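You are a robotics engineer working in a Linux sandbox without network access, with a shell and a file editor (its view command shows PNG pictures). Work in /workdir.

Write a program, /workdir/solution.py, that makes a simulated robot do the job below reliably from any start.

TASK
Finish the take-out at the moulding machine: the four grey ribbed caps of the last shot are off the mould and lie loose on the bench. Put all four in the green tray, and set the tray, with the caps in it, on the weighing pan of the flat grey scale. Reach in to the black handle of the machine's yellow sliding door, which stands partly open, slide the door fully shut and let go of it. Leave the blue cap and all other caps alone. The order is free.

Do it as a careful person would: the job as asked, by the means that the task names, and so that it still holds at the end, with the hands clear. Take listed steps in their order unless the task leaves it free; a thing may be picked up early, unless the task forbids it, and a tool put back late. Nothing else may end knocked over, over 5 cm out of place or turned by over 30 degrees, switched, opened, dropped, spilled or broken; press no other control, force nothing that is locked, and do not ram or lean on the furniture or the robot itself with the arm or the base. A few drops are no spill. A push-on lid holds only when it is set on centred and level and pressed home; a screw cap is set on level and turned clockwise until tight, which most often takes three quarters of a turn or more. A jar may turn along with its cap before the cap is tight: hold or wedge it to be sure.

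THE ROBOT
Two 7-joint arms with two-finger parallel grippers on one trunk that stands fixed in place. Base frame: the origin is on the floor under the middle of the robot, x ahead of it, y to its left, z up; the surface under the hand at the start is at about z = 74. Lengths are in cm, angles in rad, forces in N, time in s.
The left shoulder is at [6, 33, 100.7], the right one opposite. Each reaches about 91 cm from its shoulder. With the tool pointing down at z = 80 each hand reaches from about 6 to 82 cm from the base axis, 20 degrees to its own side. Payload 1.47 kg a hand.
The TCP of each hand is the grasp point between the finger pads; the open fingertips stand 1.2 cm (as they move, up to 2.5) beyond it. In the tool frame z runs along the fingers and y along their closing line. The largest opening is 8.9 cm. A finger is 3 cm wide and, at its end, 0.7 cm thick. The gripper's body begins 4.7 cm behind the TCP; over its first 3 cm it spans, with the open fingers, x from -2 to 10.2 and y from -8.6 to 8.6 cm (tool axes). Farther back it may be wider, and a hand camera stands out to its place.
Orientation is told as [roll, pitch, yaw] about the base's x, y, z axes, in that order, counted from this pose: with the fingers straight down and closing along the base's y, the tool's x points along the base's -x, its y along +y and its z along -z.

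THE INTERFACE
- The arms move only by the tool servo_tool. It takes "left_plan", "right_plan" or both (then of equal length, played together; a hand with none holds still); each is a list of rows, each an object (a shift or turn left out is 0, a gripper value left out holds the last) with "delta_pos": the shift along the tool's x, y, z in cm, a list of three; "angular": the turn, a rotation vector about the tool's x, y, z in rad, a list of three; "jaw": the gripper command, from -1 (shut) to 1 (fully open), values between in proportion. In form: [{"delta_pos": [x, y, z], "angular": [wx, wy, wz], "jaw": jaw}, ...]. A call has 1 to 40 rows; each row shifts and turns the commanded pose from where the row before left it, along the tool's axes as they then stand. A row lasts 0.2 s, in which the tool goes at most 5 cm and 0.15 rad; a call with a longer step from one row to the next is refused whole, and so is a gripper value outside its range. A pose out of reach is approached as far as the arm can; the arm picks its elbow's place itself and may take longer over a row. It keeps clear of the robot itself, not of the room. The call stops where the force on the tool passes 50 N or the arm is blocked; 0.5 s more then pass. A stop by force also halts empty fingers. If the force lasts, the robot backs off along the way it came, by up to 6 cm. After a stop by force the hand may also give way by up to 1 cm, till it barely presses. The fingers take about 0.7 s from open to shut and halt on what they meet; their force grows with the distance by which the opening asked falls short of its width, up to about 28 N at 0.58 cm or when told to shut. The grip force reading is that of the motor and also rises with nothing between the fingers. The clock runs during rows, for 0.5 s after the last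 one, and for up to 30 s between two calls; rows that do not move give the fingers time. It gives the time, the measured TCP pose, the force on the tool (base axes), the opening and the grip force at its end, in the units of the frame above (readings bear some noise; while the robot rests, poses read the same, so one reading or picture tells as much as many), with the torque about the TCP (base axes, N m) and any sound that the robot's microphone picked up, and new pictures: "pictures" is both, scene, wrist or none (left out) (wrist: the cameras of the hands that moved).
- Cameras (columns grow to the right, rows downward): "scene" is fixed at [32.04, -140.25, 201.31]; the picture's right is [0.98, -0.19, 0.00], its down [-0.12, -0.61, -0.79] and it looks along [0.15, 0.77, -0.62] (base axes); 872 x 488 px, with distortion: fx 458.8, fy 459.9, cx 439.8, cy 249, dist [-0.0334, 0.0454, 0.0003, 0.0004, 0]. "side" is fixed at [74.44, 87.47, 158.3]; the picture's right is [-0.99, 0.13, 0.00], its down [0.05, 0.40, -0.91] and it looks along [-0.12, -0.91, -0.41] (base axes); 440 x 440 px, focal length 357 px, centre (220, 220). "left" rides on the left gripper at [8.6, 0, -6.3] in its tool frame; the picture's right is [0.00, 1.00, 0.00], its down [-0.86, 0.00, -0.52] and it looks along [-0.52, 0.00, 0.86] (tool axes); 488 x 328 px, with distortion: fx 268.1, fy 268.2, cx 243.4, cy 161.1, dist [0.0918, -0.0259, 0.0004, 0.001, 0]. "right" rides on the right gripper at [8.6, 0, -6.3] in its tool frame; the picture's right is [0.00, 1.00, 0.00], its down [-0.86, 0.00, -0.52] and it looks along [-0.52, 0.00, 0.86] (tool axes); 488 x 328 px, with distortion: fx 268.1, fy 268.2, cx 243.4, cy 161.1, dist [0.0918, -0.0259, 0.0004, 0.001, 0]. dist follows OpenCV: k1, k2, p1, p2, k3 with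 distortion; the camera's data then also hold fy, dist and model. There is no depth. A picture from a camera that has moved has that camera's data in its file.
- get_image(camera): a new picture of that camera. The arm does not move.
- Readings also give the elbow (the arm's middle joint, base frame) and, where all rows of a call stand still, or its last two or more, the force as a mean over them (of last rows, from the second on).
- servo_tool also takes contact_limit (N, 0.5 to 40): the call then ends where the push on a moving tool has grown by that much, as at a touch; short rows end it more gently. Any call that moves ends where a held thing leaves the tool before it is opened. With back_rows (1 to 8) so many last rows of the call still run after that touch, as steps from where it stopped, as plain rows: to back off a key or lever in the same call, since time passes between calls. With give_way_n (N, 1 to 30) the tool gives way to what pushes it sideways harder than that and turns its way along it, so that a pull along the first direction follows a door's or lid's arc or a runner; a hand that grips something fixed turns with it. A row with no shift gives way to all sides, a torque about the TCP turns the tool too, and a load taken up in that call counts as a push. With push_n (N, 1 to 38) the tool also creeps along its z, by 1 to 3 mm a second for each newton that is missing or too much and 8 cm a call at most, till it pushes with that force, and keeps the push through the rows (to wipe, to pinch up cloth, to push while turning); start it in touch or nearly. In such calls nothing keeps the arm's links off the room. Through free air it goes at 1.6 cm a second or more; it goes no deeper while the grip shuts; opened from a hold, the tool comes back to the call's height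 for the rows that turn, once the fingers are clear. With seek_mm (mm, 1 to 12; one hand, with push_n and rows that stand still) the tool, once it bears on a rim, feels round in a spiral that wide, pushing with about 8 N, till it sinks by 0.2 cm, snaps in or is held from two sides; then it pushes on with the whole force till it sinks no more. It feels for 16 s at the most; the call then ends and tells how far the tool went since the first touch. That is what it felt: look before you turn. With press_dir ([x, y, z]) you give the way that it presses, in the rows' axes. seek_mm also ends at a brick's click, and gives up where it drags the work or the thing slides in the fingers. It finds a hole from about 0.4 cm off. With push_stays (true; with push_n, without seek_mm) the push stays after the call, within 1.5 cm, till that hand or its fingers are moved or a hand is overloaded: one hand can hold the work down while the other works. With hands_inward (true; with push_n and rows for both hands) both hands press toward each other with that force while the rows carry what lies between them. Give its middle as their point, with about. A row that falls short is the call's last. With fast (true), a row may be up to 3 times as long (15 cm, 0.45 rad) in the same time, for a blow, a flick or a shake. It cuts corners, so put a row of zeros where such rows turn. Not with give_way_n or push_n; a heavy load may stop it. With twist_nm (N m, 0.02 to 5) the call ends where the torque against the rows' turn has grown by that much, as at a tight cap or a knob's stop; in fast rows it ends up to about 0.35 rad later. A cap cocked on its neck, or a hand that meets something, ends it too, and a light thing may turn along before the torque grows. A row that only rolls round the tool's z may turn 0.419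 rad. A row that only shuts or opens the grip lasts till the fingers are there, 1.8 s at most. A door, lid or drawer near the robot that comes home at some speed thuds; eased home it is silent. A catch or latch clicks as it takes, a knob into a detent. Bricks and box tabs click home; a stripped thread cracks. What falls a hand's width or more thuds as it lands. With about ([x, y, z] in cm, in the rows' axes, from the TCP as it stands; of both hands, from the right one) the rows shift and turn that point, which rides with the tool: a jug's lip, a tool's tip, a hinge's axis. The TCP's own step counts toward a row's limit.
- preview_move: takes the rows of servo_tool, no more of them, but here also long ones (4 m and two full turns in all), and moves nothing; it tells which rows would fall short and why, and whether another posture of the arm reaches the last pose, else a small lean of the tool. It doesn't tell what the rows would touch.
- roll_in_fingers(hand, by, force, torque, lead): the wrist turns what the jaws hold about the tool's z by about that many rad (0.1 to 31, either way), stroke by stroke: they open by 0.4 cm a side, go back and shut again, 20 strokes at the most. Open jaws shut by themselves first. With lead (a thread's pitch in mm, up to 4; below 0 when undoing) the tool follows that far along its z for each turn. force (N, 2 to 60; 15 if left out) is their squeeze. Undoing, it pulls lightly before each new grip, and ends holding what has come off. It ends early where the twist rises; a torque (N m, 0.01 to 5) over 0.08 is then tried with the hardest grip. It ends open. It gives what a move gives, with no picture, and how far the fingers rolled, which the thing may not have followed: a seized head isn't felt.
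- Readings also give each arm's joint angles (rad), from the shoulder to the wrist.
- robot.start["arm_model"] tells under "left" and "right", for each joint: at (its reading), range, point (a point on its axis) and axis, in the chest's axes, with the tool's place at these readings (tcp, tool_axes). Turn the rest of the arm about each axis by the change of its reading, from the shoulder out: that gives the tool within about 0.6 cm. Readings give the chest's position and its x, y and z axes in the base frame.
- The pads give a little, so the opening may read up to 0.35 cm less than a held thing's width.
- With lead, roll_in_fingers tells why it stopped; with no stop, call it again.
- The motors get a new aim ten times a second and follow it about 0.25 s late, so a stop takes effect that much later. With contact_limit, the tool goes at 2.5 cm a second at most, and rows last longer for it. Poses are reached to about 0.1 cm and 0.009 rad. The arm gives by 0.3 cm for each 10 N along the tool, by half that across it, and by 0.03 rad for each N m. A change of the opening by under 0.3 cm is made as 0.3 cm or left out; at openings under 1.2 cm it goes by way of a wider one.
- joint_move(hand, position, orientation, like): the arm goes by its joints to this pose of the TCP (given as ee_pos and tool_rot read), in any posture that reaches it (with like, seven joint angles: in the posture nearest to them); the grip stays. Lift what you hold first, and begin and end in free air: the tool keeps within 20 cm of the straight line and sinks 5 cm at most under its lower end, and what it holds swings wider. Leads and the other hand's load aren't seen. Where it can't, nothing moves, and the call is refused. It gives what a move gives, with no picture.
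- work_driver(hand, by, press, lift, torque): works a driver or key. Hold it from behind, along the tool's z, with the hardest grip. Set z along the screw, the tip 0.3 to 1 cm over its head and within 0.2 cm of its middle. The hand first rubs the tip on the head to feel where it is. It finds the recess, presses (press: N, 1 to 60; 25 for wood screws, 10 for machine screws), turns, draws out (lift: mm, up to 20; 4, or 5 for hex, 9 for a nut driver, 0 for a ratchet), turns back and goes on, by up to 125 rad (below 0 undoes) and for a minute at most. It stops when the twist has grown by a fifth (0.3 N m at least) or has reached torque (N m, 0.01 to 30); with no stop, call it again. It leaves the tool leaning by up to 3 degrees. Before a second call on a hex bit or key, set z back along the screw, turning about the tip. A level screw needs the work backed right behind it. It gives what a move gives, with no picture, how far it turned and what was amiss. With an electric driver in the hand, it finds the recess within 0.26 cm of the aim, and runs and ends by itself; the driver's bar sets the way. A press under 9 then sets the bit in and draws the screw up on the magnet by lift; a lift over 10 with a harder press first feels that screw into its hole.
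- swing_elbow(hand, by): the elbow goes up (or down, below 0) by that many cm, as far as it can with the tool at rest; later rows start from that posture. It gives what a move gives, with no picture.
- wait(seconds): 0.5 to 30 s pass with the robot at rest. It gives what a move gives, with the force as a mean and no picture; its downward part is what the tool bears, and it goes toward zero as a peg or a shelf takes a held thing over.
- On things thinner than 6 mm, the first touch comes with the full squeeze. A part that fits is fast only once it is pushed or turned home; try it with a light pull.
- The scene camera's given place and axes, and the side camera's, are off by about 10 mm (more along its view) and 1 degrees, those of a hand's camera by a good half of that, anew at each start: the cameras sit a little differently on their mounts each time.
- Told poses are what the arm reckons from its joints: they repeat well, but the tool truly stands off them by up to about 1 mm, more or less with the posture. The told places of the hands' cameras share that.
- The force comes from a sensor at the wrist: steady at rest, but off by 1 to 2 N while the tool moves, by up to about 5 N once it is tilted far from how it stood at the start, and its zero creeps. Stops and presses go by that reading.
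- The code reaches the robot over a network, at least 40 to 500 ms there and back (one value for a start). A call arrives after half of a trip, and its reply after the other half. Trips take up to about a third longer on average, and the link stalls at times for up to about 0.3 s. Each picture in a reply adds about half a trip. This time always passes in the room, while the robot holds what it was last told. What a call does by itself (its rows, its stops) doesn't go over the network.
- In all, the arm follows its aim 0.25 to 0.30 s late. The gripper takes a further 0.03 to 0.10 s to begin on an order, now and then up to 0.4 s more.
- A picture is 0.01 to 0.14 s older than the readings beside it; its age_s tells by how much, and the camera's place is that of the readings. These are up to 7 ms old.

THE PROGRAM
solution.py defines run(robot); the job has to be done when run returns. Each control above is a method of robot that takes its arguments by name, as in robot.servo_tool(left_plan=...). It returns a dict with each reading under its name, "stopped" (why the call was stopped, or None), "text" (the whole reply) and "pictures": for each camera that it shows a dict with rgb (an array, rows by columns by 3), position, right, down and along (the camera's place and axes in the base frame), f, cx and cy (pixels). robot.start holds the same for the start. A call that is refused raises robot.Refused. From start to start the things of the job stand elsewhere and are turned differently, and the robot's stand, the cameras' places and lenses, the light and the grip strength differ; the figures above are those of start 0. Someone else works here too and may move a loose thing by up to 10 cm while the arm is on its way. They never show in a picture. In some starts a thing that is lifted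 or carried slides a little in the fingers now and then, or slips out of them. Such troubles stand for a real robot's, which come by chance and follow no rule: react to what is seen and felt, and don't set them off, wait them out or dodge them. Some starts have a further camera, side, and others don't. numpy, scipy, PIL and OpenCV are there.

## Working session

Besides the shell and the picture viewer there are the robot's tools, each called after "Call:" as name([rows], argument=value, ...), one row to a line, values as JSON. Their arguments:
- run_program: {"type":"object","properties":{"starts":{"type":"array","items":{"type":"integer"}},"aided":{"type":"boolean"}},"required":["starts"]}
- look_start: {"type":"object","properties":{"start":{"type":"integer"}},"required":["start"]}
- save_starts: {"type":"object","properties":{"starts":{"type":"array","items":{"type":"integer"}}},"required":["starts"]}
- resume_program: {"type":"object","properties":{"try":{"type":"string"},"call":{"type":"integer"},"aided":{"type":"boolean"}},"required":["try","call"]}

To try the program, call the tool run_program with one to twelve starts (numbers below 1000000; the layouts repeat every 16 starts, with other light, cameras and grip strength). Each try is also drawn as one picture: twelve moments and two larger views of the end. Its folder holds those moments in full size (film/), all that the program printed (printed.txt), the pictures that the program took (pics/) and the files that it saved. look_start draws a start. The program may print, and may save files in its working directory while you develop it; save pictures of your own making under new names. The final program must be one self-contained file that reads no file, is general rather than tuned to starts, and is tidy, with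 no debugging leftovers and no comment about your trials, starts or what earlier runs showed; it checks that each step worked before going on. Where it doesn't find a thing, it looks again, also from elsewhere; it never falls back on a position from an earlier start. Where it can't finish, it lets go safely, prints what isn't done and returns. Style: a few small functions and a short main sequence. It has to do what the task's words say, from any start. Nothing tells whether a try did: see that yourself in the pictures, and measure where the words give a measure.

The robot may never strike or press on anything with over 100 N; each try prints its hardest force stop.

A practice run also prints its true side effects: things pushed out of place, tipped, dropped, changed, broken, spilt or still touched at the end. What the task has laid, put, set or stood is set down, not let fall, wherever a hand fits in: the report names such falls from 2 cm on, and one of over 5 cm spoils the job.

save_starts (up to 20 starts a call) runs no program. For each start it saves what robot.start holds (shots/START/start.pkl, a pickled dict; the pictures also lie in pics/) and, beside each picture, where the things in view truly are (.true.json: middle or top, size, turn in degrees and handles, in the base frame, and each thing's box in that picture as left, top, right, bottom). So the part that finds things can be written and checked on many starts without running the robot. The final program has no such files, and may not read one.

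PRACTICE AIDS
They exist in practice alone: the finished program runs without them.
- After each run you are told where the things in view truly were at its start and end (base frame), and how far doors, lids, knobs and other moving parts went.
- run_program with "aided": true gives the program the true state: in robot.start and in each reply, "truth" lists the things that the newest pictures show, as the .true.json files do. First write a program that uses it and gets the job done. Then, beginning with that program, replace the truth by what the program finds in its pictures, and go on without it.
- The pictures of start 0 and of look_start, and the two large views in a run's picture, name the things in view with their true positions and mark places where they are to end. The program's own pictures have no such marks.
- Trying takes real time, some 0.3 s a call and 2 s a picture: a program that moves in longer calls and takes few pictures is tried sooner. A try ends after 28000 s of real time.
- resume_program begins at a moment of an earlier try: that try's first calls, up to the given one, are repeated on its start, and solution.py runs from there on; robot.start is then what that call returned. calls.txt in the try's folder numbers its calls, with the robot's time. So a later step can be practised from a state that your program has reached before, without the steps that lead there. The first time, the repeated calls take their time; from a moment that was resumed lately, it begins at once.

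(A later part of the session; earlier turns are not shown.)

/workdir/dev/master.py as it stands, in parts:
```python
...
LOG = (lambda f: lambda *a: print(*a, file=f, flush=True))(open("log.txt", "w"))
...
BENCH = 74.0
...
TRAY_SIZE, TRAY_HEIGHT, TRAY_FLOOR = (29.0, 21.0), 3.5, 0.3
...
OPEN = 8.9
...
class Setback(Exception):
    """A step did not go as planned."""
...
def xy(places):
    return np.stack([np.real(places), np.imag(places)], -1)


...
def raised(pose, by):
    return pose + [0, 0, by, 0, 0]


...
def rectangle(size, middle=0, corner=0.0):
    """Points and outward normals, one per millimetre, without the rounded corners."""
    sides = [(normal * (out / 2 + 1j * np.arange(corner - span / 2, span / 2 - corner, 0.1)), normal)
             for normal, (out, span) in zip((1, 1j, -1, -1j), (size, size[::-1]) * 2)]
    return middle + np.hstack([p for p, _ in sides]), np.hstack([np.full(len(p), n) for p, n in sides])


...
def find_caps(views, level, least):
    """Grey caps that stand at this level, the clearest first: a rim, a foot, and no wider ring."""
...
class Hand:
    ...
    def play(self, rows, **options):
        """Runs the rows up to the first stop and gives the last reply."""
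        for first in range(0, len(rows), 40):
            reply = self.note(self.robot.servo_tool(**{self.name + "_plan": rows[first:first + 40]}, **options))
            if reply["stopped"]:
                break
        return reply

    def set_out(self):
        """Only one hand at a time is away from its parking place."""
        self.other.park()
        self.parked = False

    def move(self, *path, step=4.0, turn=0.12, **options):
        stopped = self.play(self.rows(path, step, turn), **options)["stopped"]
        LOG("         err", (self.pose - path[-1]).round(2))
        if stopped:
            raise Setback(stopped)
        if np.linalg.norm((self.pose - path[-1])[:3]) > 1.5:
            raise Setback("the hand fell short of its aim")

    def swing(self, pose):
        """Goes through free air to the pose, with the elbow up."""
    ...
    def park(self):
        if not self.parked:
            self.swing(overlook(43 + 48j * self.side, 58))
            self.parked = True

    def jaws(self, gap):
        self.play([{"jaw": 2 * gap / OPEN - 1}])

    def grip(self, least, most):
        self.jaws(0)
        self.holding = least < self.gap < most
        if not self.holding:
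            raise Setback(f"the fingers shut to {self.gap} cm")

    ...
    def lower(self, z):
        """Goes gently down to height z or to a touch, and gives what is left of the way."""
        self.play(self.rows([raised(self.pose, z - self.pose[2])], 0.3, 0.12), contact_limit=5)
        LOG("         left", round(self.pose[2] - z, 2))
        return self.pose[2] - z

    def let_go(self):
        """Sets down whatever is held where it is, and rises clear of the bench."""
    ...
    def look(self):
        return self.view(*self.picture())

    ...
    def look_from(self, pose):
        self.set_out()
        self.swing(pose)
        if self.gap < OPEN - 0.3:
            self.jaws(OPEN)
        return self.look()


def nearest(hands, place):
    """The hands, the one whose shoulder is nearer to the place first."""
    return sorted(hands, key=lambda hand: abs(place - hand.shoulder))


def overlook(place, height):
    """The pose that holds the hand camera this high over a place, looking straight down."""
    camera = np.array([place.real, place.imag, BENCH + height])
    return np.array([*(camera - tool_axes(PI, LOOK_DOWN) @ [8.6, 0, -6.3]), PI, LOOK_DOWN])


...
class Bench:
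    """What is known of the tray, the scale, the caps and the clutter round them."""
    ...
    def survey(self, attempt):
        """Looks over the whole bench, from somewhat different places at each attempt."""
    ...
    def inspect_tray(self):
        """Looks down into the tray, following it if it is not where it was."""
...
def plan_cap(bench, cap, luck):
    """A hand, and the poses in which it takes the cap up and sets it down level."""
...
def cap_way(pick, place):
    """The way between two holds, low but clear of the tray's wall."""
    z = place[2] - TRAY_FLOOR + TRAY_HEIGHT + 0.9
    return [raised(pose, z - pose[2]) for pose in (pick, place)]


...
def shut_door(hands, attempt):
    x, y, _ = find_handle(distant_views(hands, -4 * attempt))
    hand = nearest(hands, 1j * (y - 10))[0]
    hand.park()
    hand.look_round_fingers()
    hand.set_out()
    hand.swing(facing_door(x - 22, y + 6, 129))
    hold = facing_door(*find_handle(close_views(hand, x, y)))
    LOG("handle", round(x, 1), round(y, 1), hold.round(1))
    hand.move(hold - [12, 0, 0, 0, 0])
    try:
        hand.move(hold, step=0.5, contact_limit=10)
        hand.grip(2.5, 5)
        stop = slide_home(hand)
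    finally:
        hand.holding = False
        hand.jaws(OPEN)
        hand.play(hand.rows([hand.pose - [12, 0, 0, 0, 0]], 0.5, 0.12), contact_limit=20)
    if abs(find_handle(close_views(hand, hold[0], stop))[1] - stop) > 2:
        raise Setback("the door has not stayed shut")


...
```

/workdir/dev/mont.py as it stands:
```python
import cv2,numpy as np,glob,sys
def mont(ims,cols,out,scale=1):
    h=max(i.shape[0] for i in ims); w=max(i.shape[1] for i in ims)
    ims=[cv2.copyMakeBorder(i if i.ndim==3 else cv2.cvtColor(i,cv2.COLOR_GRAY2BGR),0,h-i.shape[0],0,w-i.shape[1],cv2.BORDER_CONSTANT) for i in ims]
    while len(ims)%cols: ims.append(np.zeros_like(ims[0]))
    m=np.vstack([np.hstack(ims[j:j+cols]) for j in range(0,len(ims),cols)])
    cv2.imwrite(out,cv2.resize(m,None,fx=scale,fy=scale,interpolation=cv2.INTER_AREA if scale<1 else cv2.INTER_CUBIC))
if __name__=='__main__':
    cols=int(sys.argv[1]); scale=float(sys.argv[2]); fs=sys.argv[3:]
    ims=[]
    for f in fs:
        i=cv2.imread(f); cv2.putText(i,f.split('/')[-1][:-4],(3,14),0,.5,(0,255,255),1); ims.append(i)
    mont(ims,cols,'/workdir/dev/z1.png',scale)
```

```bash
cd /workdir && python3 - <<'EOF'
s=open('dev/master.py').read()
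a='''    hand.move(hold - [12, 0, 0, 0, 0])
'''
assert s.count(a)==1
s=s.replace(a,'''    hand.swing(hold - [16, 0, 0, 0, 0])
    hand.move(hold - [9, 0, 0, 0, 0])
''')
open('dev/master.py','w').write(s)
EOF
cat > dev/inject.py <<'EOF'


# ---- development only: fault injection
import random
RNG = random.Random()
BUDGET = {"cap": 3, "tray": 2, "move": 2}
_carry, _bring, _weigh = Hand.carry, bring_cap, weigh_tray


def carry(self, *path):
    kind = "cap" if self.gap > 2 else "tray"
    if BUDGET[kind] and RNG.random() < (0.55 if kind == "cap" else 0.9):
        BUDGET[kind] -= 1
        rows = self.rows(path, 2.0, 0.06)
        k = RNG.randint(int(len(rows) * 0.4), len(rows))
        self.play(rows[:k])
        LOG("INJECT drop", kind, k, len(rows), self.pose.round(1))
        self.jaws(min(self.gap + 1.5, OPEN))
        self.jaws(0)
        self.holding = False
        raise Setback("slipped (injected)")
    return _carry(self, *path)


def bring_cap(bench, cap, luck):
    if BUDGET["move"] and RNG.random() < 0.15:
        BUDGET["move"] -= 1
        d = RNG.uniform(3, 10) * np.exp(1j * RNG.uniform(0, 6.28))
        LOG("INJECT tray belief shifted for cap", np.round(d, 1))
        bench.tray = bench.tray._replace(middle=bench.tray.middle + d)
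        bench.in_tray = [c + d for c in bench.in_tray]
    return _bring(bench, cap, luck)


def weigh_tray(bench, luck):
    if BUDGET["move"] and RNG.random() < 0.35:
        BUDGET["move"] -= 1
        d = RNG.uniform(3, 10) * np.exp(1j * RNG.uniform(0, 6.28))
        LOG("INJECT tray belief shifted", np.round(d, 1), np.round(d / bench.tray.heading, 1))
        bench.tray = bench.tray._replace(middle=bench.tray.middle + d)
        bench.in_tray = [c + d for c in bench.in_tray]
    return _weigh(bench, luck)


Hand.carry = carry
EOF
cat dev/master.py dev/inject.py > solution.py
```

```text
(no output)
```

Call:
run_program(starts=[304,305,307,309,311,314])

```text
start 304: the program ran to its end; ended at 304 s after 163 calls; force stops 0; side effects: none; picture: runs/017_start304/film.png
truly, at the start (base frame, cm): moulded cap from the upper near mould core middle [21.4, -24.4, 75.3], turned -103.0 degrees; green cap tray middle [65.3, -9.1, 75.7], turned 171.0 degrees; moulded cap from the upper far mould core middle [33.0, -46.6, 75.3], turned -151.0 degrees; moulded cap from the lower near mould core middle [39.1, -23.7, 75.3], turned 121.0 degrees; moulded cap from the lower far mould core middle [26.8, -63.6, 75.3], turned -29.0 degrees; bench scale pan top [52.8, -57.0, 75.8], turned -90.0 degrees; yellow safety door middle [95.6, 23.6, 151.0], slid to 20.0 (shut 0.0, open 82.0)
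truly, at the end (base frame, cm): moulded cap from the upper near mould core middle [50.3, -62.2, 77.5], turned 100.0 degrees; green cap tray middle [54.4, -56.9, 77.5], turned 90.0 degrees; moulded cap from the upper far mould core middle [52.1, -46.0, 77.5], turned -165.0 degrees; moulded cap from the lower near mould core middle [59.2, -49.2, 77.5], turned 75.0 degrees; moulded cap from the lower far mould core middle [47.3, -50.8, 77.5], turned -99.0 degrees; bench scale pan top [52.8, -57.0, 75.8], turned -90.0 degrees; yellow safety door middle [95.6, 3.6, 151.0], slid to -0.0 (shut 0.0, open 82.0)
truly, parts that move: yellow safety door slides from 0 (shut) to 820 (open) mm: 200 at the start, -0 to 200 on the way, -0 at the end; mould open key slides from 0 (shut) to 2 (open) mm: -0 at the start, -0 to -0 on the way, -0 at the end; nozzle in key slides from 0 (shut) to 2 (open) mm: -0 at the start, -0 to -0 on the way, -0 at the end; semi-auto key slides from 0 (shut) to 2 (open) mm: -0 at the start, -0 to -0 on the way, -0 at the end; lube key slides from 0 (shut) to 2 (open) mm: -0 at the start, -0 to -0 on the way, -0 at the end; cycle start key slides from 0 (shut) to 2 (open) mm: -0 at the start, -0 to -0 on the way, -0 at the end; temperature minus key slides from 0 (shut) to 2 (open) mm: -0 at the start, -0 to -0 on the way, -0 at the end; dose minus key slides from 0 (shut) to 2 (open) mm: -0 at the start, -0 to -0 on the way, -0 at the end
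bring_cap: slipped (injected)
bring_cap: slipped (injected)
bring_cap: slipped (injected)

start 305: the program ran to its end; ended at 808 s after 388 calls; force stops 0; side effects: none; picture: runs/017_start305/film.png
truly, at the start (base frame, cm): moulded cap from the upper near mould core middle [22.5, 50.4, 75.3], turned 144.0 degrees; green cap tray middle [50.7, 42.2, 75.7], turned 71.0 degrees; moulded cap from the upper far mould core middle [22.4, 29.4, 75.3], turned -68.0 degrees; moulded cap from the lower near mould core middle [51.0, 18.9, 75.3], turned -7.0 degrees; moulded cap from the lower far mould core middle [39.4, -18.4, 75.3], turned -142.0 degrees; bench scale pan top [52.8, 3.0, 75.8], turned -90.0 degrees; yellow safety door middle [95.6, 83.6, 151.0], slid to 20.0 (shut 0.0, open 82.0)
truly, at the end (base frame, cm): moulded cap from the upper near mould core middle [59.1, 10.8, 77.5], turned 175.0 degrees; green cap tray middle [54.6, 3.5, 77.5], turned 90.0 degrees; moulded cap from the upper far mould core middle [48.4, -4.7, 77.5], turned -102.0 degrees; moulded cap from the lower near mould core middle [48.3, 1.3, 77.5], turned 140.0 degrees; moulded cap from the lower far mould core middle [58.7, -3.7, 77.5], turned -117.0 degrees; bench scale pan top [52.8, 3.0, 75.8], turned -90.0 degrees; yellow safety door middle [95.6, 63.6, 151.0], slid to -0.0 (shut 0.0, open 82.0)
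truly, parts that move: yellow safety door slides from 0 (shut) to 820 (open) mm: 200 at the start, -0 to 200 on the way, -0 at the end; emergency stop button slides from 0 (shut) to 6 (open) mm: 0 at the start, 0 to 0 on the way, 0 at the end; power off button slides from 0 (shut) to 3 (open) mm: -0 at the start, -0 to -0 on the way, -0 at the end; power on button slides from 0 (shut) to 3 (open) mm: -0 at the start, -0 to -0 on the way, -0 at the end; mould open key slides from 0 (shut) to 2 (open) mm: -0 at the start, -0 to -0 on the way, -0 at the end; nozzle in key slides from 0 (shut) to 2 (open) mm: -0 at the start, -0 to -0 on the way, -0 at the end; semi-auto key slides from 0 (shut) to 2 (open) mm: -0 at the start, -0 to -0 on the way, -0 at the end; lube key slides from 0 (shut) to 2 (open) mm: -0 at the start, -0 to -0 on the way, -0 at the end
bring_cap: slipped (injected)
bring_cap: slipped (injected)
clear_bench: not all caps are in the tray yet
clear_bench: the tray is not where it was seen
clear_bench: slipped (injected)
clear_bench: slipped (injected)
clear_bench: a finger met something at the tray's wall

start 307: the program ran to its end; ended at 748 s after 373 calls; force stops 0; side effects: green cap tray was let fall 2 cm into its place; picture: runs/017_start307/film.png
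truly, at the start (base frame, cm): moulded cap from the upper near mould core middle [35.0, 7.5, 75.3], turned -142.0 degrees; green cap tray middle [45.1, -14.4, 75.7], turned 178.0 degrees; moulded cap from the upper far mould core middle [23.0, -15.3, 75.3], turned -94.0 degrees; moulded cap from the lower near mould core middle [47.3, -38.3, 75.3], turned -54.0 degrees; moulded cap from the lower far mould core middle [27.5, -47.7, 75.3], turned -171.0 degrees; bench scale pan top [52.8, -52.0, 75.8], turned -90.0 degrees; yellow safety door middle [95.6, 28.6, 151.0], slid to 20.0 (shut 0.0, open 82.0)
truly, at the end (base frame, cm): moulded cap from the upper near mould core middle [63.1, -29.6, 77.1], turned -111.0 degrees; green cap tray middle [51.3, -24.2, 75.7], turned 122.0 degrees; moulded cap from the upper far mould core middle [52.2, -14.9, 75.7], turned -90.0 degrees; moulded cap from the lower near mould core middle [58.3, -28.9, 75.7], turned 17.0 degrees; moulded cap from the lower far mould core middle [46.0, -27.3, 75.7], turned -156.0 degrees; bench scale pan top [52.8, -52.0, 75.8], turned -90.0 degrees; yellow safety door middle [95.6, 8.6, 151.0], slid to -0.0 (shut 0.0, open 82.0)
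truly, parts that move: yellow safety door slides from 0 (shut) to 820 (open) mm: 200 at the start, -0 to 200 on the way, -0 at the end; mould open key slides from 0 (shut) to 2 (open) mm: -0 at the start, -0 to -0 on the way, -0 at the end; nozzle in key slides from 0 (shut) to 2 (open) mm: -0 at the start, -0 to -0 on the way, -0 at the end; semi-auto key slides from 0 (shut) to 2 (open) mm: -0 at the start, -0 to -0 on the way, -0 at the end; lube key slides from 0 (shut) to 2 (open) mm: -0 at the start, -0 to -0 on the way, -0 at the end; cycle start key slides from 0 (shut) to 2 (open) mm: -0 at the start, -0 to -0 on the way, -0 at the end; temperature minus key slides from 0 (shut) to 2 (open) mm: -0 at the start, -0 to -0 on the way, -0 at the end; dose minus key slides from 0 (shut) to 2 (open) mm: -0 at the start, -0 to -0 on the way, -0 at the end
bring_cap: slipped (injected)
bring_cap: slipped (injected)
clear_bench: not all caps are in the tray yet
bring_cap: slipped (injected)
clear_bench: not all caps are in the tray yet
clear_bench: not all caps are in the tray yet
clear_bench: not all caps are in the tray yet
clear_bench: not all caps are in the tray yet
clear_bench: the tray is not where it was seen
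clear_bench: slipped (injected)
Not done: the tray with all four caps is not known to be on the pan.

start 309: the program ran to its end; ended at 723 s after 424 calls; force stops 0; side effects: green cap tray was let fall 2 cm into its place; picture: runs/017_start309/film.png
truly, at the start (base frame, cm): moulded cap from the upper near mould core middle [30.7, 55.0, 75.3], turned -48.0 degrees; green cap tray middle [50.8, 28.3, 75.7], turned 84.0 degrees; moulded cap from the upper far mould core middle [28.1, 38.8, 75.3], turned 46.0 degrees; moulded cap from the lower near mould core middle [26.7, 28.9, 75.3], turned -126.0 degrees; moulded cap from the lower far mould core middle [35.0, -1.2, 75.3], turned 81.0 degrees; bench scale pan top [52.8, 3.0, 75.8], turned -90.0 degrees; yellow safety door middle [95.6, 83.6, 151.0], slid to 20.0 (shut 0.0, open 82.0)
truly, at the end (base frame, cm): moulded cap from the upper near mould core middle [50.5, 13.4, 77.4], turned -124.0 degrees; green cap tray middle [54.8, 19.7, 76.9], turned 90.0 degrees; moulded cap from the upper far mould core middle [47.5, 30.5, 76.0], turned 50.0 degrees; moulded cap from the lower near mould core middle [59.2, 13.3, 77.4], turned -144.0 degrees; moulded cap from the lower far mould core middle [49.4, 11.1, 80.1], turned 101.0 degrees; bench scale pan top [52.8, 3.0, 75.8], turned -90.0 degrees; yellow safety door middle [95.6, 63.6, 151.0], slid to -0.0 (shut 0.0, open 82.0)
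truly, parts that move: yellow safety door slides from 0 (shut) to 820 (open) mm: 200 at the start, -0 to 200 on the way, -0 at the end; mould open key slides from 0 (shut) to 2 (open) mm: -0 at the start, -0 to -0 on the way, -0 at the end; nozzle in key slides from 0 (shut) to 2 (open) mm: -0 at the start, -0 to -0 on the way, -0 at the end; semi-auto key slides from 0 (shut) to 2 (open) mm: -0 at the start, -0 to -0 on the way, -0 at the end; lube key slides from 0 (shut) to 2 (open) mm: -0 at the start, -0 to -0 on the way, -0 at the end; cycle start key slides from 0 (shut) to 2 (open) mm: -0 at the start, -0 to -0 on the way, -0 at the end; temperature minus key slides from 0 (shut) to 2 (open) mm: -0 at the start, -0 to -0 on the way, -0 at the end; dose minus key slides from 0 (shut) to 2 (open) mm: -0 at the start, -0 to -0 on the way, -0 at the end
bring_cap: slipped (injected)
bring_cap: slipped (injected)
clear_bench: not all caps are in the tray yet
clear_bench: not all caps are in the tray yet
clear_bench: not all caps are in the tray yet
bring_cap: a finger met something beside the cap
bring_cap: no way was found to bring the cap to the tray
clear_bench: not all caps are in the tray yet
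clear_bench: not all caps are in the tray yet
bring_cap: the fingers shut to 0.0 cm
bring_cap: a finger met something beside the cap
clear_bench: the tray is not where it was seen
bring_cap: the cap is not where it was seen
clear_bench: slipped (injected)
Not done: the tray with all four caps is not known to be on the pan.

start 311: the program ran to its end; ended at 403 s after 250 calls; force stops 0; side effects: marker was pushed out of place; ring gauge was pushed out of place; scale was pushed out of place; sponge was pushed out of place; picture: runs/017_start311/film.png
truly, at the start (base frame, cm): moulded cap from the upper near mould core middle [32.7, -10.9, 75.3], turned 7.0 degrees; green cap tray middle [63.8, -0.3, 75.7], turned -53.0 degrees; moulded cap from the upper far mould core middle [26.3, -28.5, 75.3], turned 145.0 degrees; moulded cap from the lower near mould core middle [23.2, -45.8, 75.3], turned -164.0 degrees; moulded cap from the lower far mould core middle [41.2, -35.5, 75.3], turned -35.0 degrees; bench scale pan top [52.8, -52.0, 75.8], turned -90.0 degrees; yellow safety door middle [95.6, 28.6, 151.0], slid to 20.0 (shut 0.0, open 82.0)
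truly, at the end (base frame, cm): moulded cap from the upper near mould core middle [61.1, -44.5, 75.7], turned -44.0 degrees; green cap tray middle [54.3, -51.4, 75.7], turned -90.0 degrees; moulded cap from the upper far mould core middle [53.6, -45.1, 75.7], turned 114.0 degrees; moulded cap from the lower near mould core middle [53.2, -58.8, 75.7], turned -118.0 degrees; moulded cap from the lower far mould core middle [52.0, -52.0, 75.7], turned -45.0 degrees; bench scale pan top [52.3, -74.4, 75.8], turned -90.0 degrees; yellow safety door middle [95.6, 8.6, 151.0], slid to -0.0 (shut 0.0, open 82.0)
truly, parts that move: yellow safety door slides from 0 (shut) to 820 (open) mm: 200 at the start, 0 to 200 on the way, -0 at the end; temperature minus key slides from 0 (shut) to 2 (open) mm: -0 at the start, -0 to -0 on the way, -0 at the end; dose minus key slides from 0 (shut) to 2 (open) mm: -0 at the start, -0 to -0 on the way, -0 at the end; speed page key slides from 0 (shut) to 2 (open) mm: -0 at the start, -0 to -0 on the way, -0 at the end; temp page key slides from 0 (shut) to 2 (open) mm: -0 at the start, -0 to -0 on the way, -0 at the end; emergency stop button slides from 0 (shut) to 6 (open) mm: 0 at the start, 0 to 0 on the way, 0 at the end; count page key slides from 0 (shut) to 2 (open) mm: -0 at the start, -0 to -0 on the way, -0 at the end; power off button slides from 0 (shut) to 3 (open) mm: -0 at the start, -0 to -0 on the way, -0 at the end
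bring_cap: slipped (injected)
bring_cap: slipped (injected)
clear_bench: not all caps are in the tray yet
bring_cap: slipped (injected)
clear_bench: the tray is not where it was seen

start 314: the program ran to its end; ended at 337 s after 157 calls; force stops 0; side effects: none; picture: runs/017_start314/film.png
truly, at the start (base frame, cm): moulded cap from the upper near mould core middle [22.3, -6.5, 75.3], turned -33.0 degrees; green cap tray middle [47.9, -5.6, 75.7], turned 93.0 degrees; moulded cap from the upper far mould core middle [26.2, -18.9, 75.3], turned 0.0 degrees; moulded cap from the lower near mould core middle [47.1, -33.1, 75.3], turned 168.0 degrees; moulded cap from the lower far mould core middle [25.7, -48.6, 75.3], turned -146.0 degrees; bench scale pan top [52.8, -47.0, 75.8], turned -90.0 degrees; yellow safety door middle [95.6, 33.6, 151.0], slid to 20.0 (shut 0.0, open 82.0)
truly, at the end (base frame, cm): moulded cap from the upper near mould core middle [59.5, -54.2, 77.5], turned -6.0 degrees; green cap tray middle [54.8, -47.1, 77.5], turned 91.0 degrees; moulded cap from the upper far mould core middle [50.6, -54.4, 77.5], turned -1.0 degrees; moulded cap from the lower near mould core middle [50.0, -39.5, 77.5], turned -91.0 degrees; moulded cap from the lower far mould core middle [59.1, -39.4, 77.5], turned -79.0 degrees; bench scale pan top [52.8, -47.0, 75.8], turned -90.0 degrees; yellow safety door middle [95.6, 13.6, 151.0], slid to -0.0 (shut 0.0, open 82.0)
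truly, parts that move: yellow safety door slides from 0 (shut) to 820 (open) mm: 200 at the start, -0 to 200 on the way, -0 at the end; mould open key slides from 0 (shut) to 2 (open) mm: -0 at the start, -0 to -0 on the way, -0 at the end; nozzle in key slides from 0 (shut) to 2 (open) mm: -0 at the start, -0 to -0 on the way, -0 at the end; semi-auto key slides from 0 (shut) to 2 (open) mm: -0 at the start, -0 to -0 on the way, -0 at the end; lube key slides from 0 (shut) to 2 (open) mm: -0 at the start, -0 to -0 on the way, -0 at the end; cycle start key slides from 0 (shut) to 2 (open) mm: -0 at the start, -0 to -0 on the way, -0 at the end; temperature minus key slides from 0 (shut) to 2 (open) mm: -0 at the start, -0 to -0 on the way, -0 at the end; dose minus key slides from 0 (shut) to 2 (open) mm: -0 at the start, -0 to -0 on the way, -0 at the end
```

```bash
cd /workdir && grep -v "^      \|  tray 0" runs/017_start311/log.txt | cut -c1-170 | tail -32; echo; grep -n "" runs/017_start311/log.txt | tail -32 | grep "  [0-9.]* right" | cut -c1-150
```

```text
  scale 0.83 (50.6-52.4j) -0.5
  peaks 58.8-3.6j:0.78 55.2+1.8j:0.65 63.6-7.4j:0.64 30.4+51.8j:0.61 44.2-7.2j:0.59
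  peaks 58.8-3.6j:0.76 30.4+51.6j:0.65 44.4-6.0j:0.61 64.4-8.2j:0.61 55.0+2.0j:0.56
survey (50.6-52.4j) [44.4-6.j]
  peaks 59.0-3.0j:2.83 55.4+2.6j:2.78 63.8-9.4j:2.78
  in tray [ 0.8+5.1j  7.4+4.7j -7.2+5.1j]
cap (44.4-6j) right 2.0 [3.9  0.25] [62.5  8.  77.3  3.5  0.2]
  peaks 44.2-4.8j:0.58
INJECT drop cap 14 15 [60.9  6.9 81.4  3.5  0.3]
SETBACK bring_cap: slipped (injected)
  peaks 59.0-2.8j:2.81 55.4+2.6j:2.79 61.0+6.8j:2.78 63.8-9.4j:2.78
  in tray [ 1. +5.j   7.4+4.7j  7.5-2.3j -7.2+5.1j]
  scale 0.84 (50.8-52.2j) -0.5
  peaks 55.4+2.6j:2.79 59.0-2.8j:2.79 61.0+6.8j:2.78 64.0-9.4j:2.78
  in tray [ 7.4+4.7j  1. +5.j   7.5-2.3j -7.3+4.9j]
INJECT tray belief shifted (3.7+1.6j) (-0.9-3.9j)
tray right 8.1 [60.47 -7.18 77.3   2.21  0.  ] [ 44.08 -54.64  81.3    1.56   0.  ]
  misfit 178 307
SETBACK clear_bench: the tray is not where it was seen
  scale 0.82 (50.8-52.4j) -1.0
  peaks 60.8+7.6j:0.73 59.0-2.0j:0.69 55.2+3.4j:0.64 63.6-10.0j:0.60
  peaks 58.8-2.0j:0.69 61.2+7.8j:0.68 63.8-10.0j:0.60 55.8+3.2j:0.54
survey (50.8-52.4j) []
  peaks 55.6+2.6j:2.80 59.0-2.8j:2.80 61.0+6.8j:2.79 63.8-9.4j:2.78
  in tray [ 7.3+4.5j  1. +5.j   7.5-2.3j -7.2+5.1j]
  scale 0.84 (50.8-52.2j) -0.5
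  peaks 55.4+2.6j:2.83 59.2-3.0j:2.80 63.8-9.4j:2.79 61.2+6.8j:2.78
  in tray [ 7.4+4.7j  0.7+5.j  -7.2+5.1j  7.4-2.5j]
tray right 9.5 [55.32 -6.73 77.3   2.21  0.  ] [ 44.1  -52.14  81.3    1.56   0.  ]
  misfit 0 287
  peaks 61.0-44.8j:2.79 53.6-45.4j:2.78 53.0-59.0j:2.78 52.0-52.2j:2.72
  in tray [ 7.2-6.8j  6.4+0.6j -7.2+0.8j -0.5+2.j ]

282:       370.3 right [ 56.53  -0.58 107.18   3.14   0.54] 8.87 [-0.3, -0.2, -0.2] [ 0.8  0.1 -0.1  1.8 -0.4  0.8  0.9]  
288:       372.2 right [ 56.54  -0.57 107.18   3.14   0.54] 2.96 [-0.2, -0.2, -0.1] [ 0.8  0.1 -0.1  1.8 -0.4  0.8  0.9]  
289:       375.1 right [55.42 -6.77 85.36  2.21  0.  ] 2.96 [-0.1, 0.0, 0.5] [ 0.6  0.4 -0.1  1.8  0.1  0.9  1.4]  
292:       376.0 right [55.37 -6.67 82.29  2.21  0.  ] 2.96 [-0.2, -0.1, 0.0] [ 0.6  0.5 -0.1  1.8  0.1  0.8  1.4]  
294:       379.6 right [ 5.538e+01 -6.750e+00  7.870e+01  2.210e+00  1.000e-02] 2.96 [0.0, 0.0, 0.6] [ 0.6  0.5 -0.1  1.9  0.1  0.7  1.4] stopped in r
296:       380.4 right [55.31 -6.74 79.12  2.21  0.  ] 2.96 [-0.1, 0.1, 0.0] [ 0.6  0.5 -0.1  1.9  0.1  0.8  1.4]  
298:       381.7 right [55.37 -6.72 79.12  2.21  0.  ] 0.32 [-0.4, 0.2, 0.2] [ 0.6  0.5 -0.1  1.9  0.1  0.8  1.4]  
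299:       388.7 right [ 43.78 -52.05  81.43   1.56   0.  ] 0.32 [0.1, 2.5, -1.6] [ 0.1  0.1 -0.6  2.4  0.1  0.6  1. ]  
301:       391.2 right [ 4.388e+01 -5.202e+01  7.930e+01  1.560e+00  2.000e-02] 0.29 [-0.1, 2.0, 0.3] [ 0.1  0.2 -0.6  2.4  0.2  0.6  1. ] stopped in 
303:       392.2 right [ 4.388e+01 -5.209e+01  7.929e+01  1.560e+00  1.000e-02] 1.88 [-0.2, 0.1, -0.1] [ 0.1  0.2 -0.6  2.4  0.2  0.6  1. ]  
304:       394.0 right [ 4.381e+01 -5.213e+01  9.201e+01  1.560e+00  1.000e-02] 1.88 [0.1, 0.0, 0.1] [ 0.1 -0.1 -0.6  2.3 -0.1  0.9  1.2]  
305:       397.0 right [ 47.29 -52.21 107.19   3.14   0.54] 1.88 [-0.4, 0.1, -0.1] [-0.8 -0.4  0.2  2.3  0.5  0.8 -0.8]  
306:       398.1 right [ 47.29 -52.21 107.18   3.14   0.54] 1.88 [-0.5, 0.0, -0.2] [-0.8 -0.4  0.2  2.3  0.5  0.8 -0.8]  
307:       399.5 right [ 47.29 -52.2  107.18   3.14   0.54] 8.87 [-0.5, 0.0, -0.1] [-0.8 -0.4  0.2  2.3  0.5  0.8 -0.8]  
312:       401.9 right [ 38.93 -47.97 122.16   3.14   0.55] 8.87 [-0.4, 0.2, 0.0] [ 0.  -0.8 -0.3  2.1 -0.1  1.2 -0.3]  
313:       402.9 right [ 38.95 -47.96 122.15   3.14   0.55] 8.87 [-0.3, 0.1, -0.1] [ 0.  -0.8 -0.3  2.1 -0.1  1.2 -0.3]  
```

```bash
cd /workdir && for s in 307 309; do echo "== $s"; grep "INJECT\|SETBACK\|in tray\|^cap\|^survey\|^tray\|misfit" runs/017_start$s/log.txt | cut -c1-130 | uniq | head -42; done
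```

```text
== 307
survey (51.4-52.2j) [23.6-15.6j 28. -47.6j 35.6 +7.4j 47.4-38.2j]
  in tray []
cap (23.6-15.6j) right 0.3 [3.1 0. ] [38.1 -9.8 77.   4.1  0. ]
  in tray [-7.2+4.4j]
cap (28-47.6j) right 0.1 [2.5 0. ] [ 53.1 -10.4  77.    4.1   0. ]
INJECT drop cap 21 30 [ 44.5 -22.7  81.    3.6   0. ]
SETBACK bring_cap: slipped (injected)
  in tray [-7.2+4.4j -0.8-6.2j]
cap (35.6+7.4j) right 0.1 [4.1 0. ] [ 53.1 -10.4  77.    4.1   0. ]
INJECT drop cap 7 16 [40.5  2.  81.1  4.1  0. ]
SETBACK bring_cap: slipped (injected)
  in tray [-7.2+4.4j -0.8-6.2j]
cap (47.4-38.2j) right 0.4 [1.9 0. ] [ 53.1 -10.4  77.    4.1   0. ]
  in tray [ 0.8+6.2j -7.7-4.3j  7.2-4.4j]
SETBACK clear_bench: not all caps are in the tray yet
survey (51.4-52.2j) [41.4+1.6j]
  in tray [-0.8-6.2j  7.7+4.3j -7.4+4.3j]
INJECT tray belief shifted for cap (5.5+6.7j)
cap (41.4+1.6j) right 6.1 [2.5 0. ] [ 58.2 -12.7  77.    4.1   0. ]
INJECT drop cap 25 30 [ 55.  -10.   81.    3.8   0. ]
SETBACK bring_cap: slipped (injected)
  in tray [-10.4-5.j    0.8+6.2j   7.2-4.4j]
SETBACK clear_bench: not all caps are in the tray yet
survey (51.4-52.2j) []
  in tray [-10.2-5.j    0.8+6.2j   7.2-4.4j]
SETBACK clear_bench: not all caps are in the tray yet
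survey (51.4-52.2j) []
  in tray [-10.4-5.j    0.8+6.2j   7.2-4.4j]
SETBACK clear_bench: not all caps are in the tray yet
survey (51.4-52.2j) []
  in tray [-10.4-5.j    0.8+6.2j   7.2-4.4j]
SETBACK clear_bench: not all caps are in the tray yet
survey (51.4-52.2j) []
  in tray [-10.4-5.j    0.8+6.2j   7.2-4.4j]
  in tray [-10.2-5.j    7.2-4.4j   0.8+6.2j]
INJECT tray belief shifted (4.8-4.8j) (-5+4.6j)
tray right 3.1 [50.57 -9.07 77.3   3.11  0.  ] [ 44.5  -52.2   81.3    4.71   0.  ]
  misfit 187 315
SETBACK clear_bench: the tray is not where it was seen
survey (51.4-52.2j) []
  in tray [-10.4-5.j    0.8+6.2j   7.2-4.4j]
  in tray [-10.2-5.j    0.8+6.2j   7.2-4.4j]
== 309
survey (51+2.8j) [31. +54.6j 27. +28.4j 34.8 -1.2j 28.4+38.8j]
  in tray []
cap (31+54.6j) left 0.1 [3.9 0. ] [45.7 21.  77.   2.5  0. ]
  in tray [-7.7+4.2j]
cap (27+28.4j) left 0.3 [2.9 0. ] [54.7 20.1 77.   2.5  0. ]
  in tray [-7.7+4.2j -7.4-4.4j]
cap (34.8-1.2j) left 0.3 [2.9 0. ] [56.3 35.  77.   3.1  0. ]
INJECT drop cap 13 24 [45.1 16.1 81.2  3.   0. ]
SETBACK bring_cap: slipped (injected)
  in tray [-7.9+4.4j -7.4-4.4j]
cap (28.4+38.8j) left 0.2 [3.3 0. ] [56.3 35.  77.   3.1  0. ]
INJECT drop cap 13 18 [46.9 36.3 81.   3.2 -0. ]
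SETBACK bring_cap: slipped (injected)
  in tray [-7.9+4.4j  7.9+5.3j -7.4-4.4j]
SETBACK clear_bench: not all caps are in the tray yet
survey (51+2.8j) []
  in tray [-7.9+4.4j  7.9+5.3j -7.4-4.6j]
SETBACK clear_bench: not all caps are in the tray yet
survey (51.2+2.8j) []
  in tray [ 7.9+5.3j -8.1+4.2j -7.4-4.6j]
SETBACK clear_bench: not all caps are in the tray yet
survey (51+2.8j) [44.8+14.2j 73.6-24.4j]
  in tray [-8.1+4.4j  7.9+5.3j -7.4-4.6j]
INJECT tray belief shifted for cap (-3.6+3.5j)
cap (44.8+14.2j) left 4.8 [4.7 0. ] [52.7 38.5 77.   3.7  0. ]
SETBACK bring_cap: a finger met something beside the cap
  in tray [-7.9+4.4j  7.9+5.3j -7.4-4.6j]
SETBACK bring_cap: no way was found to bring the cap to the tray
  in tray [ 7.9+5.3j -8.1+4.4j -7.4-4.4j]
SETBACK clear_bench: not all caps are in the tray yet
survey (51.2+2.8j) []
  in tray [ 7.9+5.3j -7.9+4.4j -7.6-4.6j]
SETBACK clear_bench: not all caps are in the tray yet
survey (51.2+2.8j) [75. +51.2j 73.6-24.8j]
  in tray [-7.9+4.4j  7.9+5.3j -7.4-4.4j]
cap (75+51.2j) left 2.7 [3.9  0.25] [56.  35.  77.3  3.1  0.2]
SETBACK bring_cap: the fingers shut to 0.0 cm
  in tray [-7.9+4.2j  7.9+5.3j -7.4-4.6j]
cap (73.6-24.8j) right 11.9 [2.9  0.45] [52.5 28.9 77.4  4.5  0.4]
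SETBACK bring_cap: a finger met something beside the cap
  in tray [-7.9+4.4j  7.9+5.3j -7.6-4.4j]
  in tray [-7.9+4.4j  7.9+5.3j -7.4-4.6j]
```

```bash
cd /workdir && cat > dev/inject2.py <<'EOF'


import random
RNG = random.Random()


def run(robot):
    left, right = hands = Hand(robot, "left", 1), Hand(robot, "right", -1)
    left.other, right.other = right, left
    bench = Bench(hands)
    for hand in hands:
        hand.park()
    bench.survey(0)
    bench.inspect_tray()
    tray = bench.tray
    pts, nrm = rectangle(TRAY_SIZE, corner=3)
    drops = []
    for cap, off in zip(list(bench.loose), (0.2, 0.8, 1.5, 2.2)):
        hand, pick, place = plan_cap(bench, cap, 0)
        hand.set_out(); hand.jaws(8.2); hand.move(raised(pick, 13), raised(pick, 6.5))
        seen = [p for p in find_caps([hand.look()], BENCH, 0.18) if abs(p - cap) < 2.5]
        pick[:2] += xy(seen[0] - cap); hand.move(raised(pick, 6.5)); hand.lower(pick[2]); hand.grip(2.2, 6.4)
        bench.loose.remove(cap)
        spots = tray.middle + tray.heading * (pts + off * nrm)
        spots = [s for s in spots if all(abs(s - d) > 11 for d in drops) and all(abs(s - d) > 7 for d in bench.loose)]
        spot = min(spots, key=lambda s: abs(s - cap))
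        drops.append(spot)
        a, b = cap_way(pick, place); b[:2] = xy(spot); b[3] = a[3]
        hand.move(a, b); hand.jaws(7.2); hand.holding = False; hand.let_go()
        LOG("DROP", off, np.round(spot, 1))
    bench.survey(0)
    bench.inspect_tray()
    for spot in drops:
        view = nearest(hands, spot)[0].look_from(overlook(spot, 28))
        for level in (BENCH, BENCH + 1.5):
            find_caps([view], level, 0.12)
EOF
cat dev/master.py dev/inject2.py > solution.py
```

```text
(no output)
```

Call:
run_program(starts=[402,408])

```text
start 402: the program ran to its end; ended at 191 s after 120 calls; force stops 0; side effects: none; picture: runs/018_start402/film.png
truly, at the start (base frame, cm): moulded cap from the upper near mould core middle [33.2, -16.1, 75.3], turned 78.0 degrees; green cap tray middle [49.0, -15.0, 75.7], turned -90.0 degrees; moulded cap from the upper far mould core middle [21.0, -21.1, 75.3], turned -145.0 degrees; moulded cap from the lower near mould core middle [33.9, -36.8, 75.3], turned -90.0 degrees; moulded cap from the lower far mould core middle [21.1, -43.9, 75.3], turned 121.0 degrees; bench scale pan top [52.8, -47.0, 75.8], turned -90.0 degrees; yellow safety door middle [95.6, 33.6, 151.0], slid to 20.0 (shut 0.0, open 82.0)
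truly, at the end (base frame, cm): moulded cap from the upper near mould core middle [34.8, -15.6, 76.9], turned 90.0 degrees; green cap tray middle [49.7, -12.6, 75.7], turned -88.0 degrees; moulded cap from the upper far mould core middle [36.5, -4.2, 77.0], turned -124.0 degrees; moulded cap from the lower near mould core middle [52.5, -29.5, 76.9], turned -133.0 degrees; moulded cap from the lower far mould core middle [52.5, -35.6, 76.1], turned 133.0 degrees; bench scale pan top [52.8, -47.0, 75.8], turned -90.0 degrees; yellow safety door middle [95.6, 33.6, 151.0], slid to 20.0 (shut 0.0, open 82.0); bench scale middle [51.0, -47.0, 74.9], turned -90.0 degrees; bench scale tare button middle [42.4, -52.5, 75.9], slid to -0.0 (shut 0.0, open 0.2); cup gauge middle [71.5, -19.0, 75.0], turned -90.0 degrees; spare wear plate middle [78.0, -42.0, 75.1], turned -90.0 degrees; ribbed cap middle [80.0, -29.0, 75.3], turned -90.0 degrees; ink pad middle [79.5, -55.5, 74.8], turned -90.0 degrees
truly, parts that move: yellow safety door slides from 0 (shut) to 820 (open) mm: 200 at the start, 200 to 200 on the way, 200 at the end; bench scale tare button slides from 0 (shut) to 2 (open) mm: -0 at the start, -0 to -0 on the way, -0 at the end; right bench drawer slides from 0 (shut) to 360 (open) mm: 0 at the start, 0 to 0 on the way, 0 at the end

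start 408: the program ran to its end; ended at 217 s after 122 calls; force stops 0; side effects: none; picture: runs/018_start408/film.png
truly, at the start (base frame, cm): moulded cap from the upper near mould core middle [26.6, 48.8, 75.3], turned 161.0 degrees; green cap tray middle [51.4, 40.2, 75.7], turned -105.0 degrees; moulded cap from the upper far mould core middle [23.0, 26.8, 75.3], turned 168.0 degrees; moulded cap from the lower near mould core middle [26.4, 17.1, 75.3], turned -49.0 degrees; moulded cap from the lower far mould core middle [21.4, -11.6, 75.3], turned -102.0 degrees; bench scale pan top [52.8, 3.0, 75.8], turned -90.0 degrees; yellow safety door middle [95.6, 83.6, 151.0], slid to 20.0 (shut 0.0, open 82.0)
truly, at the end (base frame, cm): moulded cap from the upper near mould core middle [38.8, 45.4, 76.9], turned 63.0 degrees; green cap tray middle [51.4, 40.2, 75.7], turned -105.0 degrees; moulded cap from the upper far mould core middle [51.7, 29.1, 77.3], turned 165.0 degrees; moulded cap from the lower near mould core middle [46.8, 23.1, 75.3], turned -74.0 degrees; moulded cap from the lower far mould core middle [61.3, 27.0, 76.9], turned -90.0 degrees; bench scale pan top [52.8, 3.0, 75.8], turned -90.0 degrees; yellow safety door middle [95.6, 83.6, 151.0], slid to 20.0 (shut 0.0, open 82.0); cup gauge middle [71.5, 31.0, 75.0], turned -90.0 degrees; ribbed cap middle [80.0, 21.0, 75.3], turned -90.0 degrees; bench scale middle [51.0, 3.0, 74.9], turned -90.0 degrees; spare wear plate middle [78.0, 8.0, 75.1], turned -90.0 degrees; bench scale tare button middle [42.4, -2.5, 75.9], slid to -0.0 (shut 0.0, open 0.2); ink pad middle [79.5, -5.5, 74.8], turned -90.0 degrees
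truly, parts that move: yellow safety door slides from 0 (shut) to 820 (open) mm: 200 at the start, 200 to 200 on the way, 200 at the end; left bench drawer slides from 0 (shut) to 360 (open) mm: 0 at the start, 0 to 0 on the way, 0 at the end; bench scale tare button slides from 0 (shut) to 2 (open) mm: -0 at the start, -0 to -0 on the way, -0 at the end
```

```bash
cd /workdir && for s in 402 408; do sed -n '/DROP 0.2/,$p' runs/018_start$s/log.txt | grep "DROP\|survey\|in tray" ; tail -30 runs/018_start$s/log.txt | grep peaks | tail -8 | cut -c1-150; done; python3 dev/mont.py 4 0.8 $(ls runs/018_start402/pics/*.png | tail -4) $(ls runs/018_start408/pics/*.png | tail -4)
```

```text
DROP 0.2 (38.3-15.6j)
DROP 0.8 (41.5-30.1j)
DROP 1.5 (37-4.6j)
DROP 2.2 (52.5-31.5j)
survey (51.2-46.6j) [53.2-35.4j 53.4-29.2j 36.6 -3.4j]
  in tray []
  peaks 36.8-3.6j:0.22 33.8-15.2j:0.19
  peaks 36.8-4.2j:0.21 34.4-15.4j:0.16
  peaks 51.8-34.8j:0.34 42.4-40.6j:0.16 35.4-16.6j:0.16 46.2-33.8j:0.15
  peaks 50.8-35.6j:0.17 46.2-33.6j:0.16 42.6-40.0j:0.15 35.6-17.2j:0.13
  peaks 36.8-3.8j:0.22 35.0-15.4j:0.18 37.0-9.6j:0.12
  peaks 36.8-4.2j:0.32 35.0-14.6j:0.16
  peaks 52.4-36.2j:0.47 52.6-30.0j:0.26 59.0-40.6j:0.12
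  peaks 52.6-35.0j:0.51 52.6-28.6j:0.20
DROP 0.2 (41.8+45.1j)
DROP 0.8 (40.3+27.7j)
DROP 1.5 (50.7+24j)
DROP 2.2 (61.2+27.5j)
survey (51.2+3.2j) [46.6+22.2j 61.6+27.6j]
  in tray [-11.2-3.2j]
  peaks 51.6+28.8j:0.18 38.6+45.2j:0.14
  peaks 51.0+29.6j:0.17 39.0+45.4j:0.15
  peaks 46.8+23.4j:0.56 41.6+26.0j:0.17
  peaks 46.4+23.4j:0.55 41.6+25.8j:0.14
  peaks 47.2+23.4j:0.69 52.0+29.8j:0.28 61.0+26.6j:0.19
  peaks 47.2+23.2j:0.57 52.0+29.2j:0.29 60.2+26.2j:0.14
  peaks 62.4+26.8j:0.24 53.8+27.6j:0.22
  peaks 70.6+30.8j:0.41 62.8+26.8j:0.22 53.0+27.8j:0.22
```

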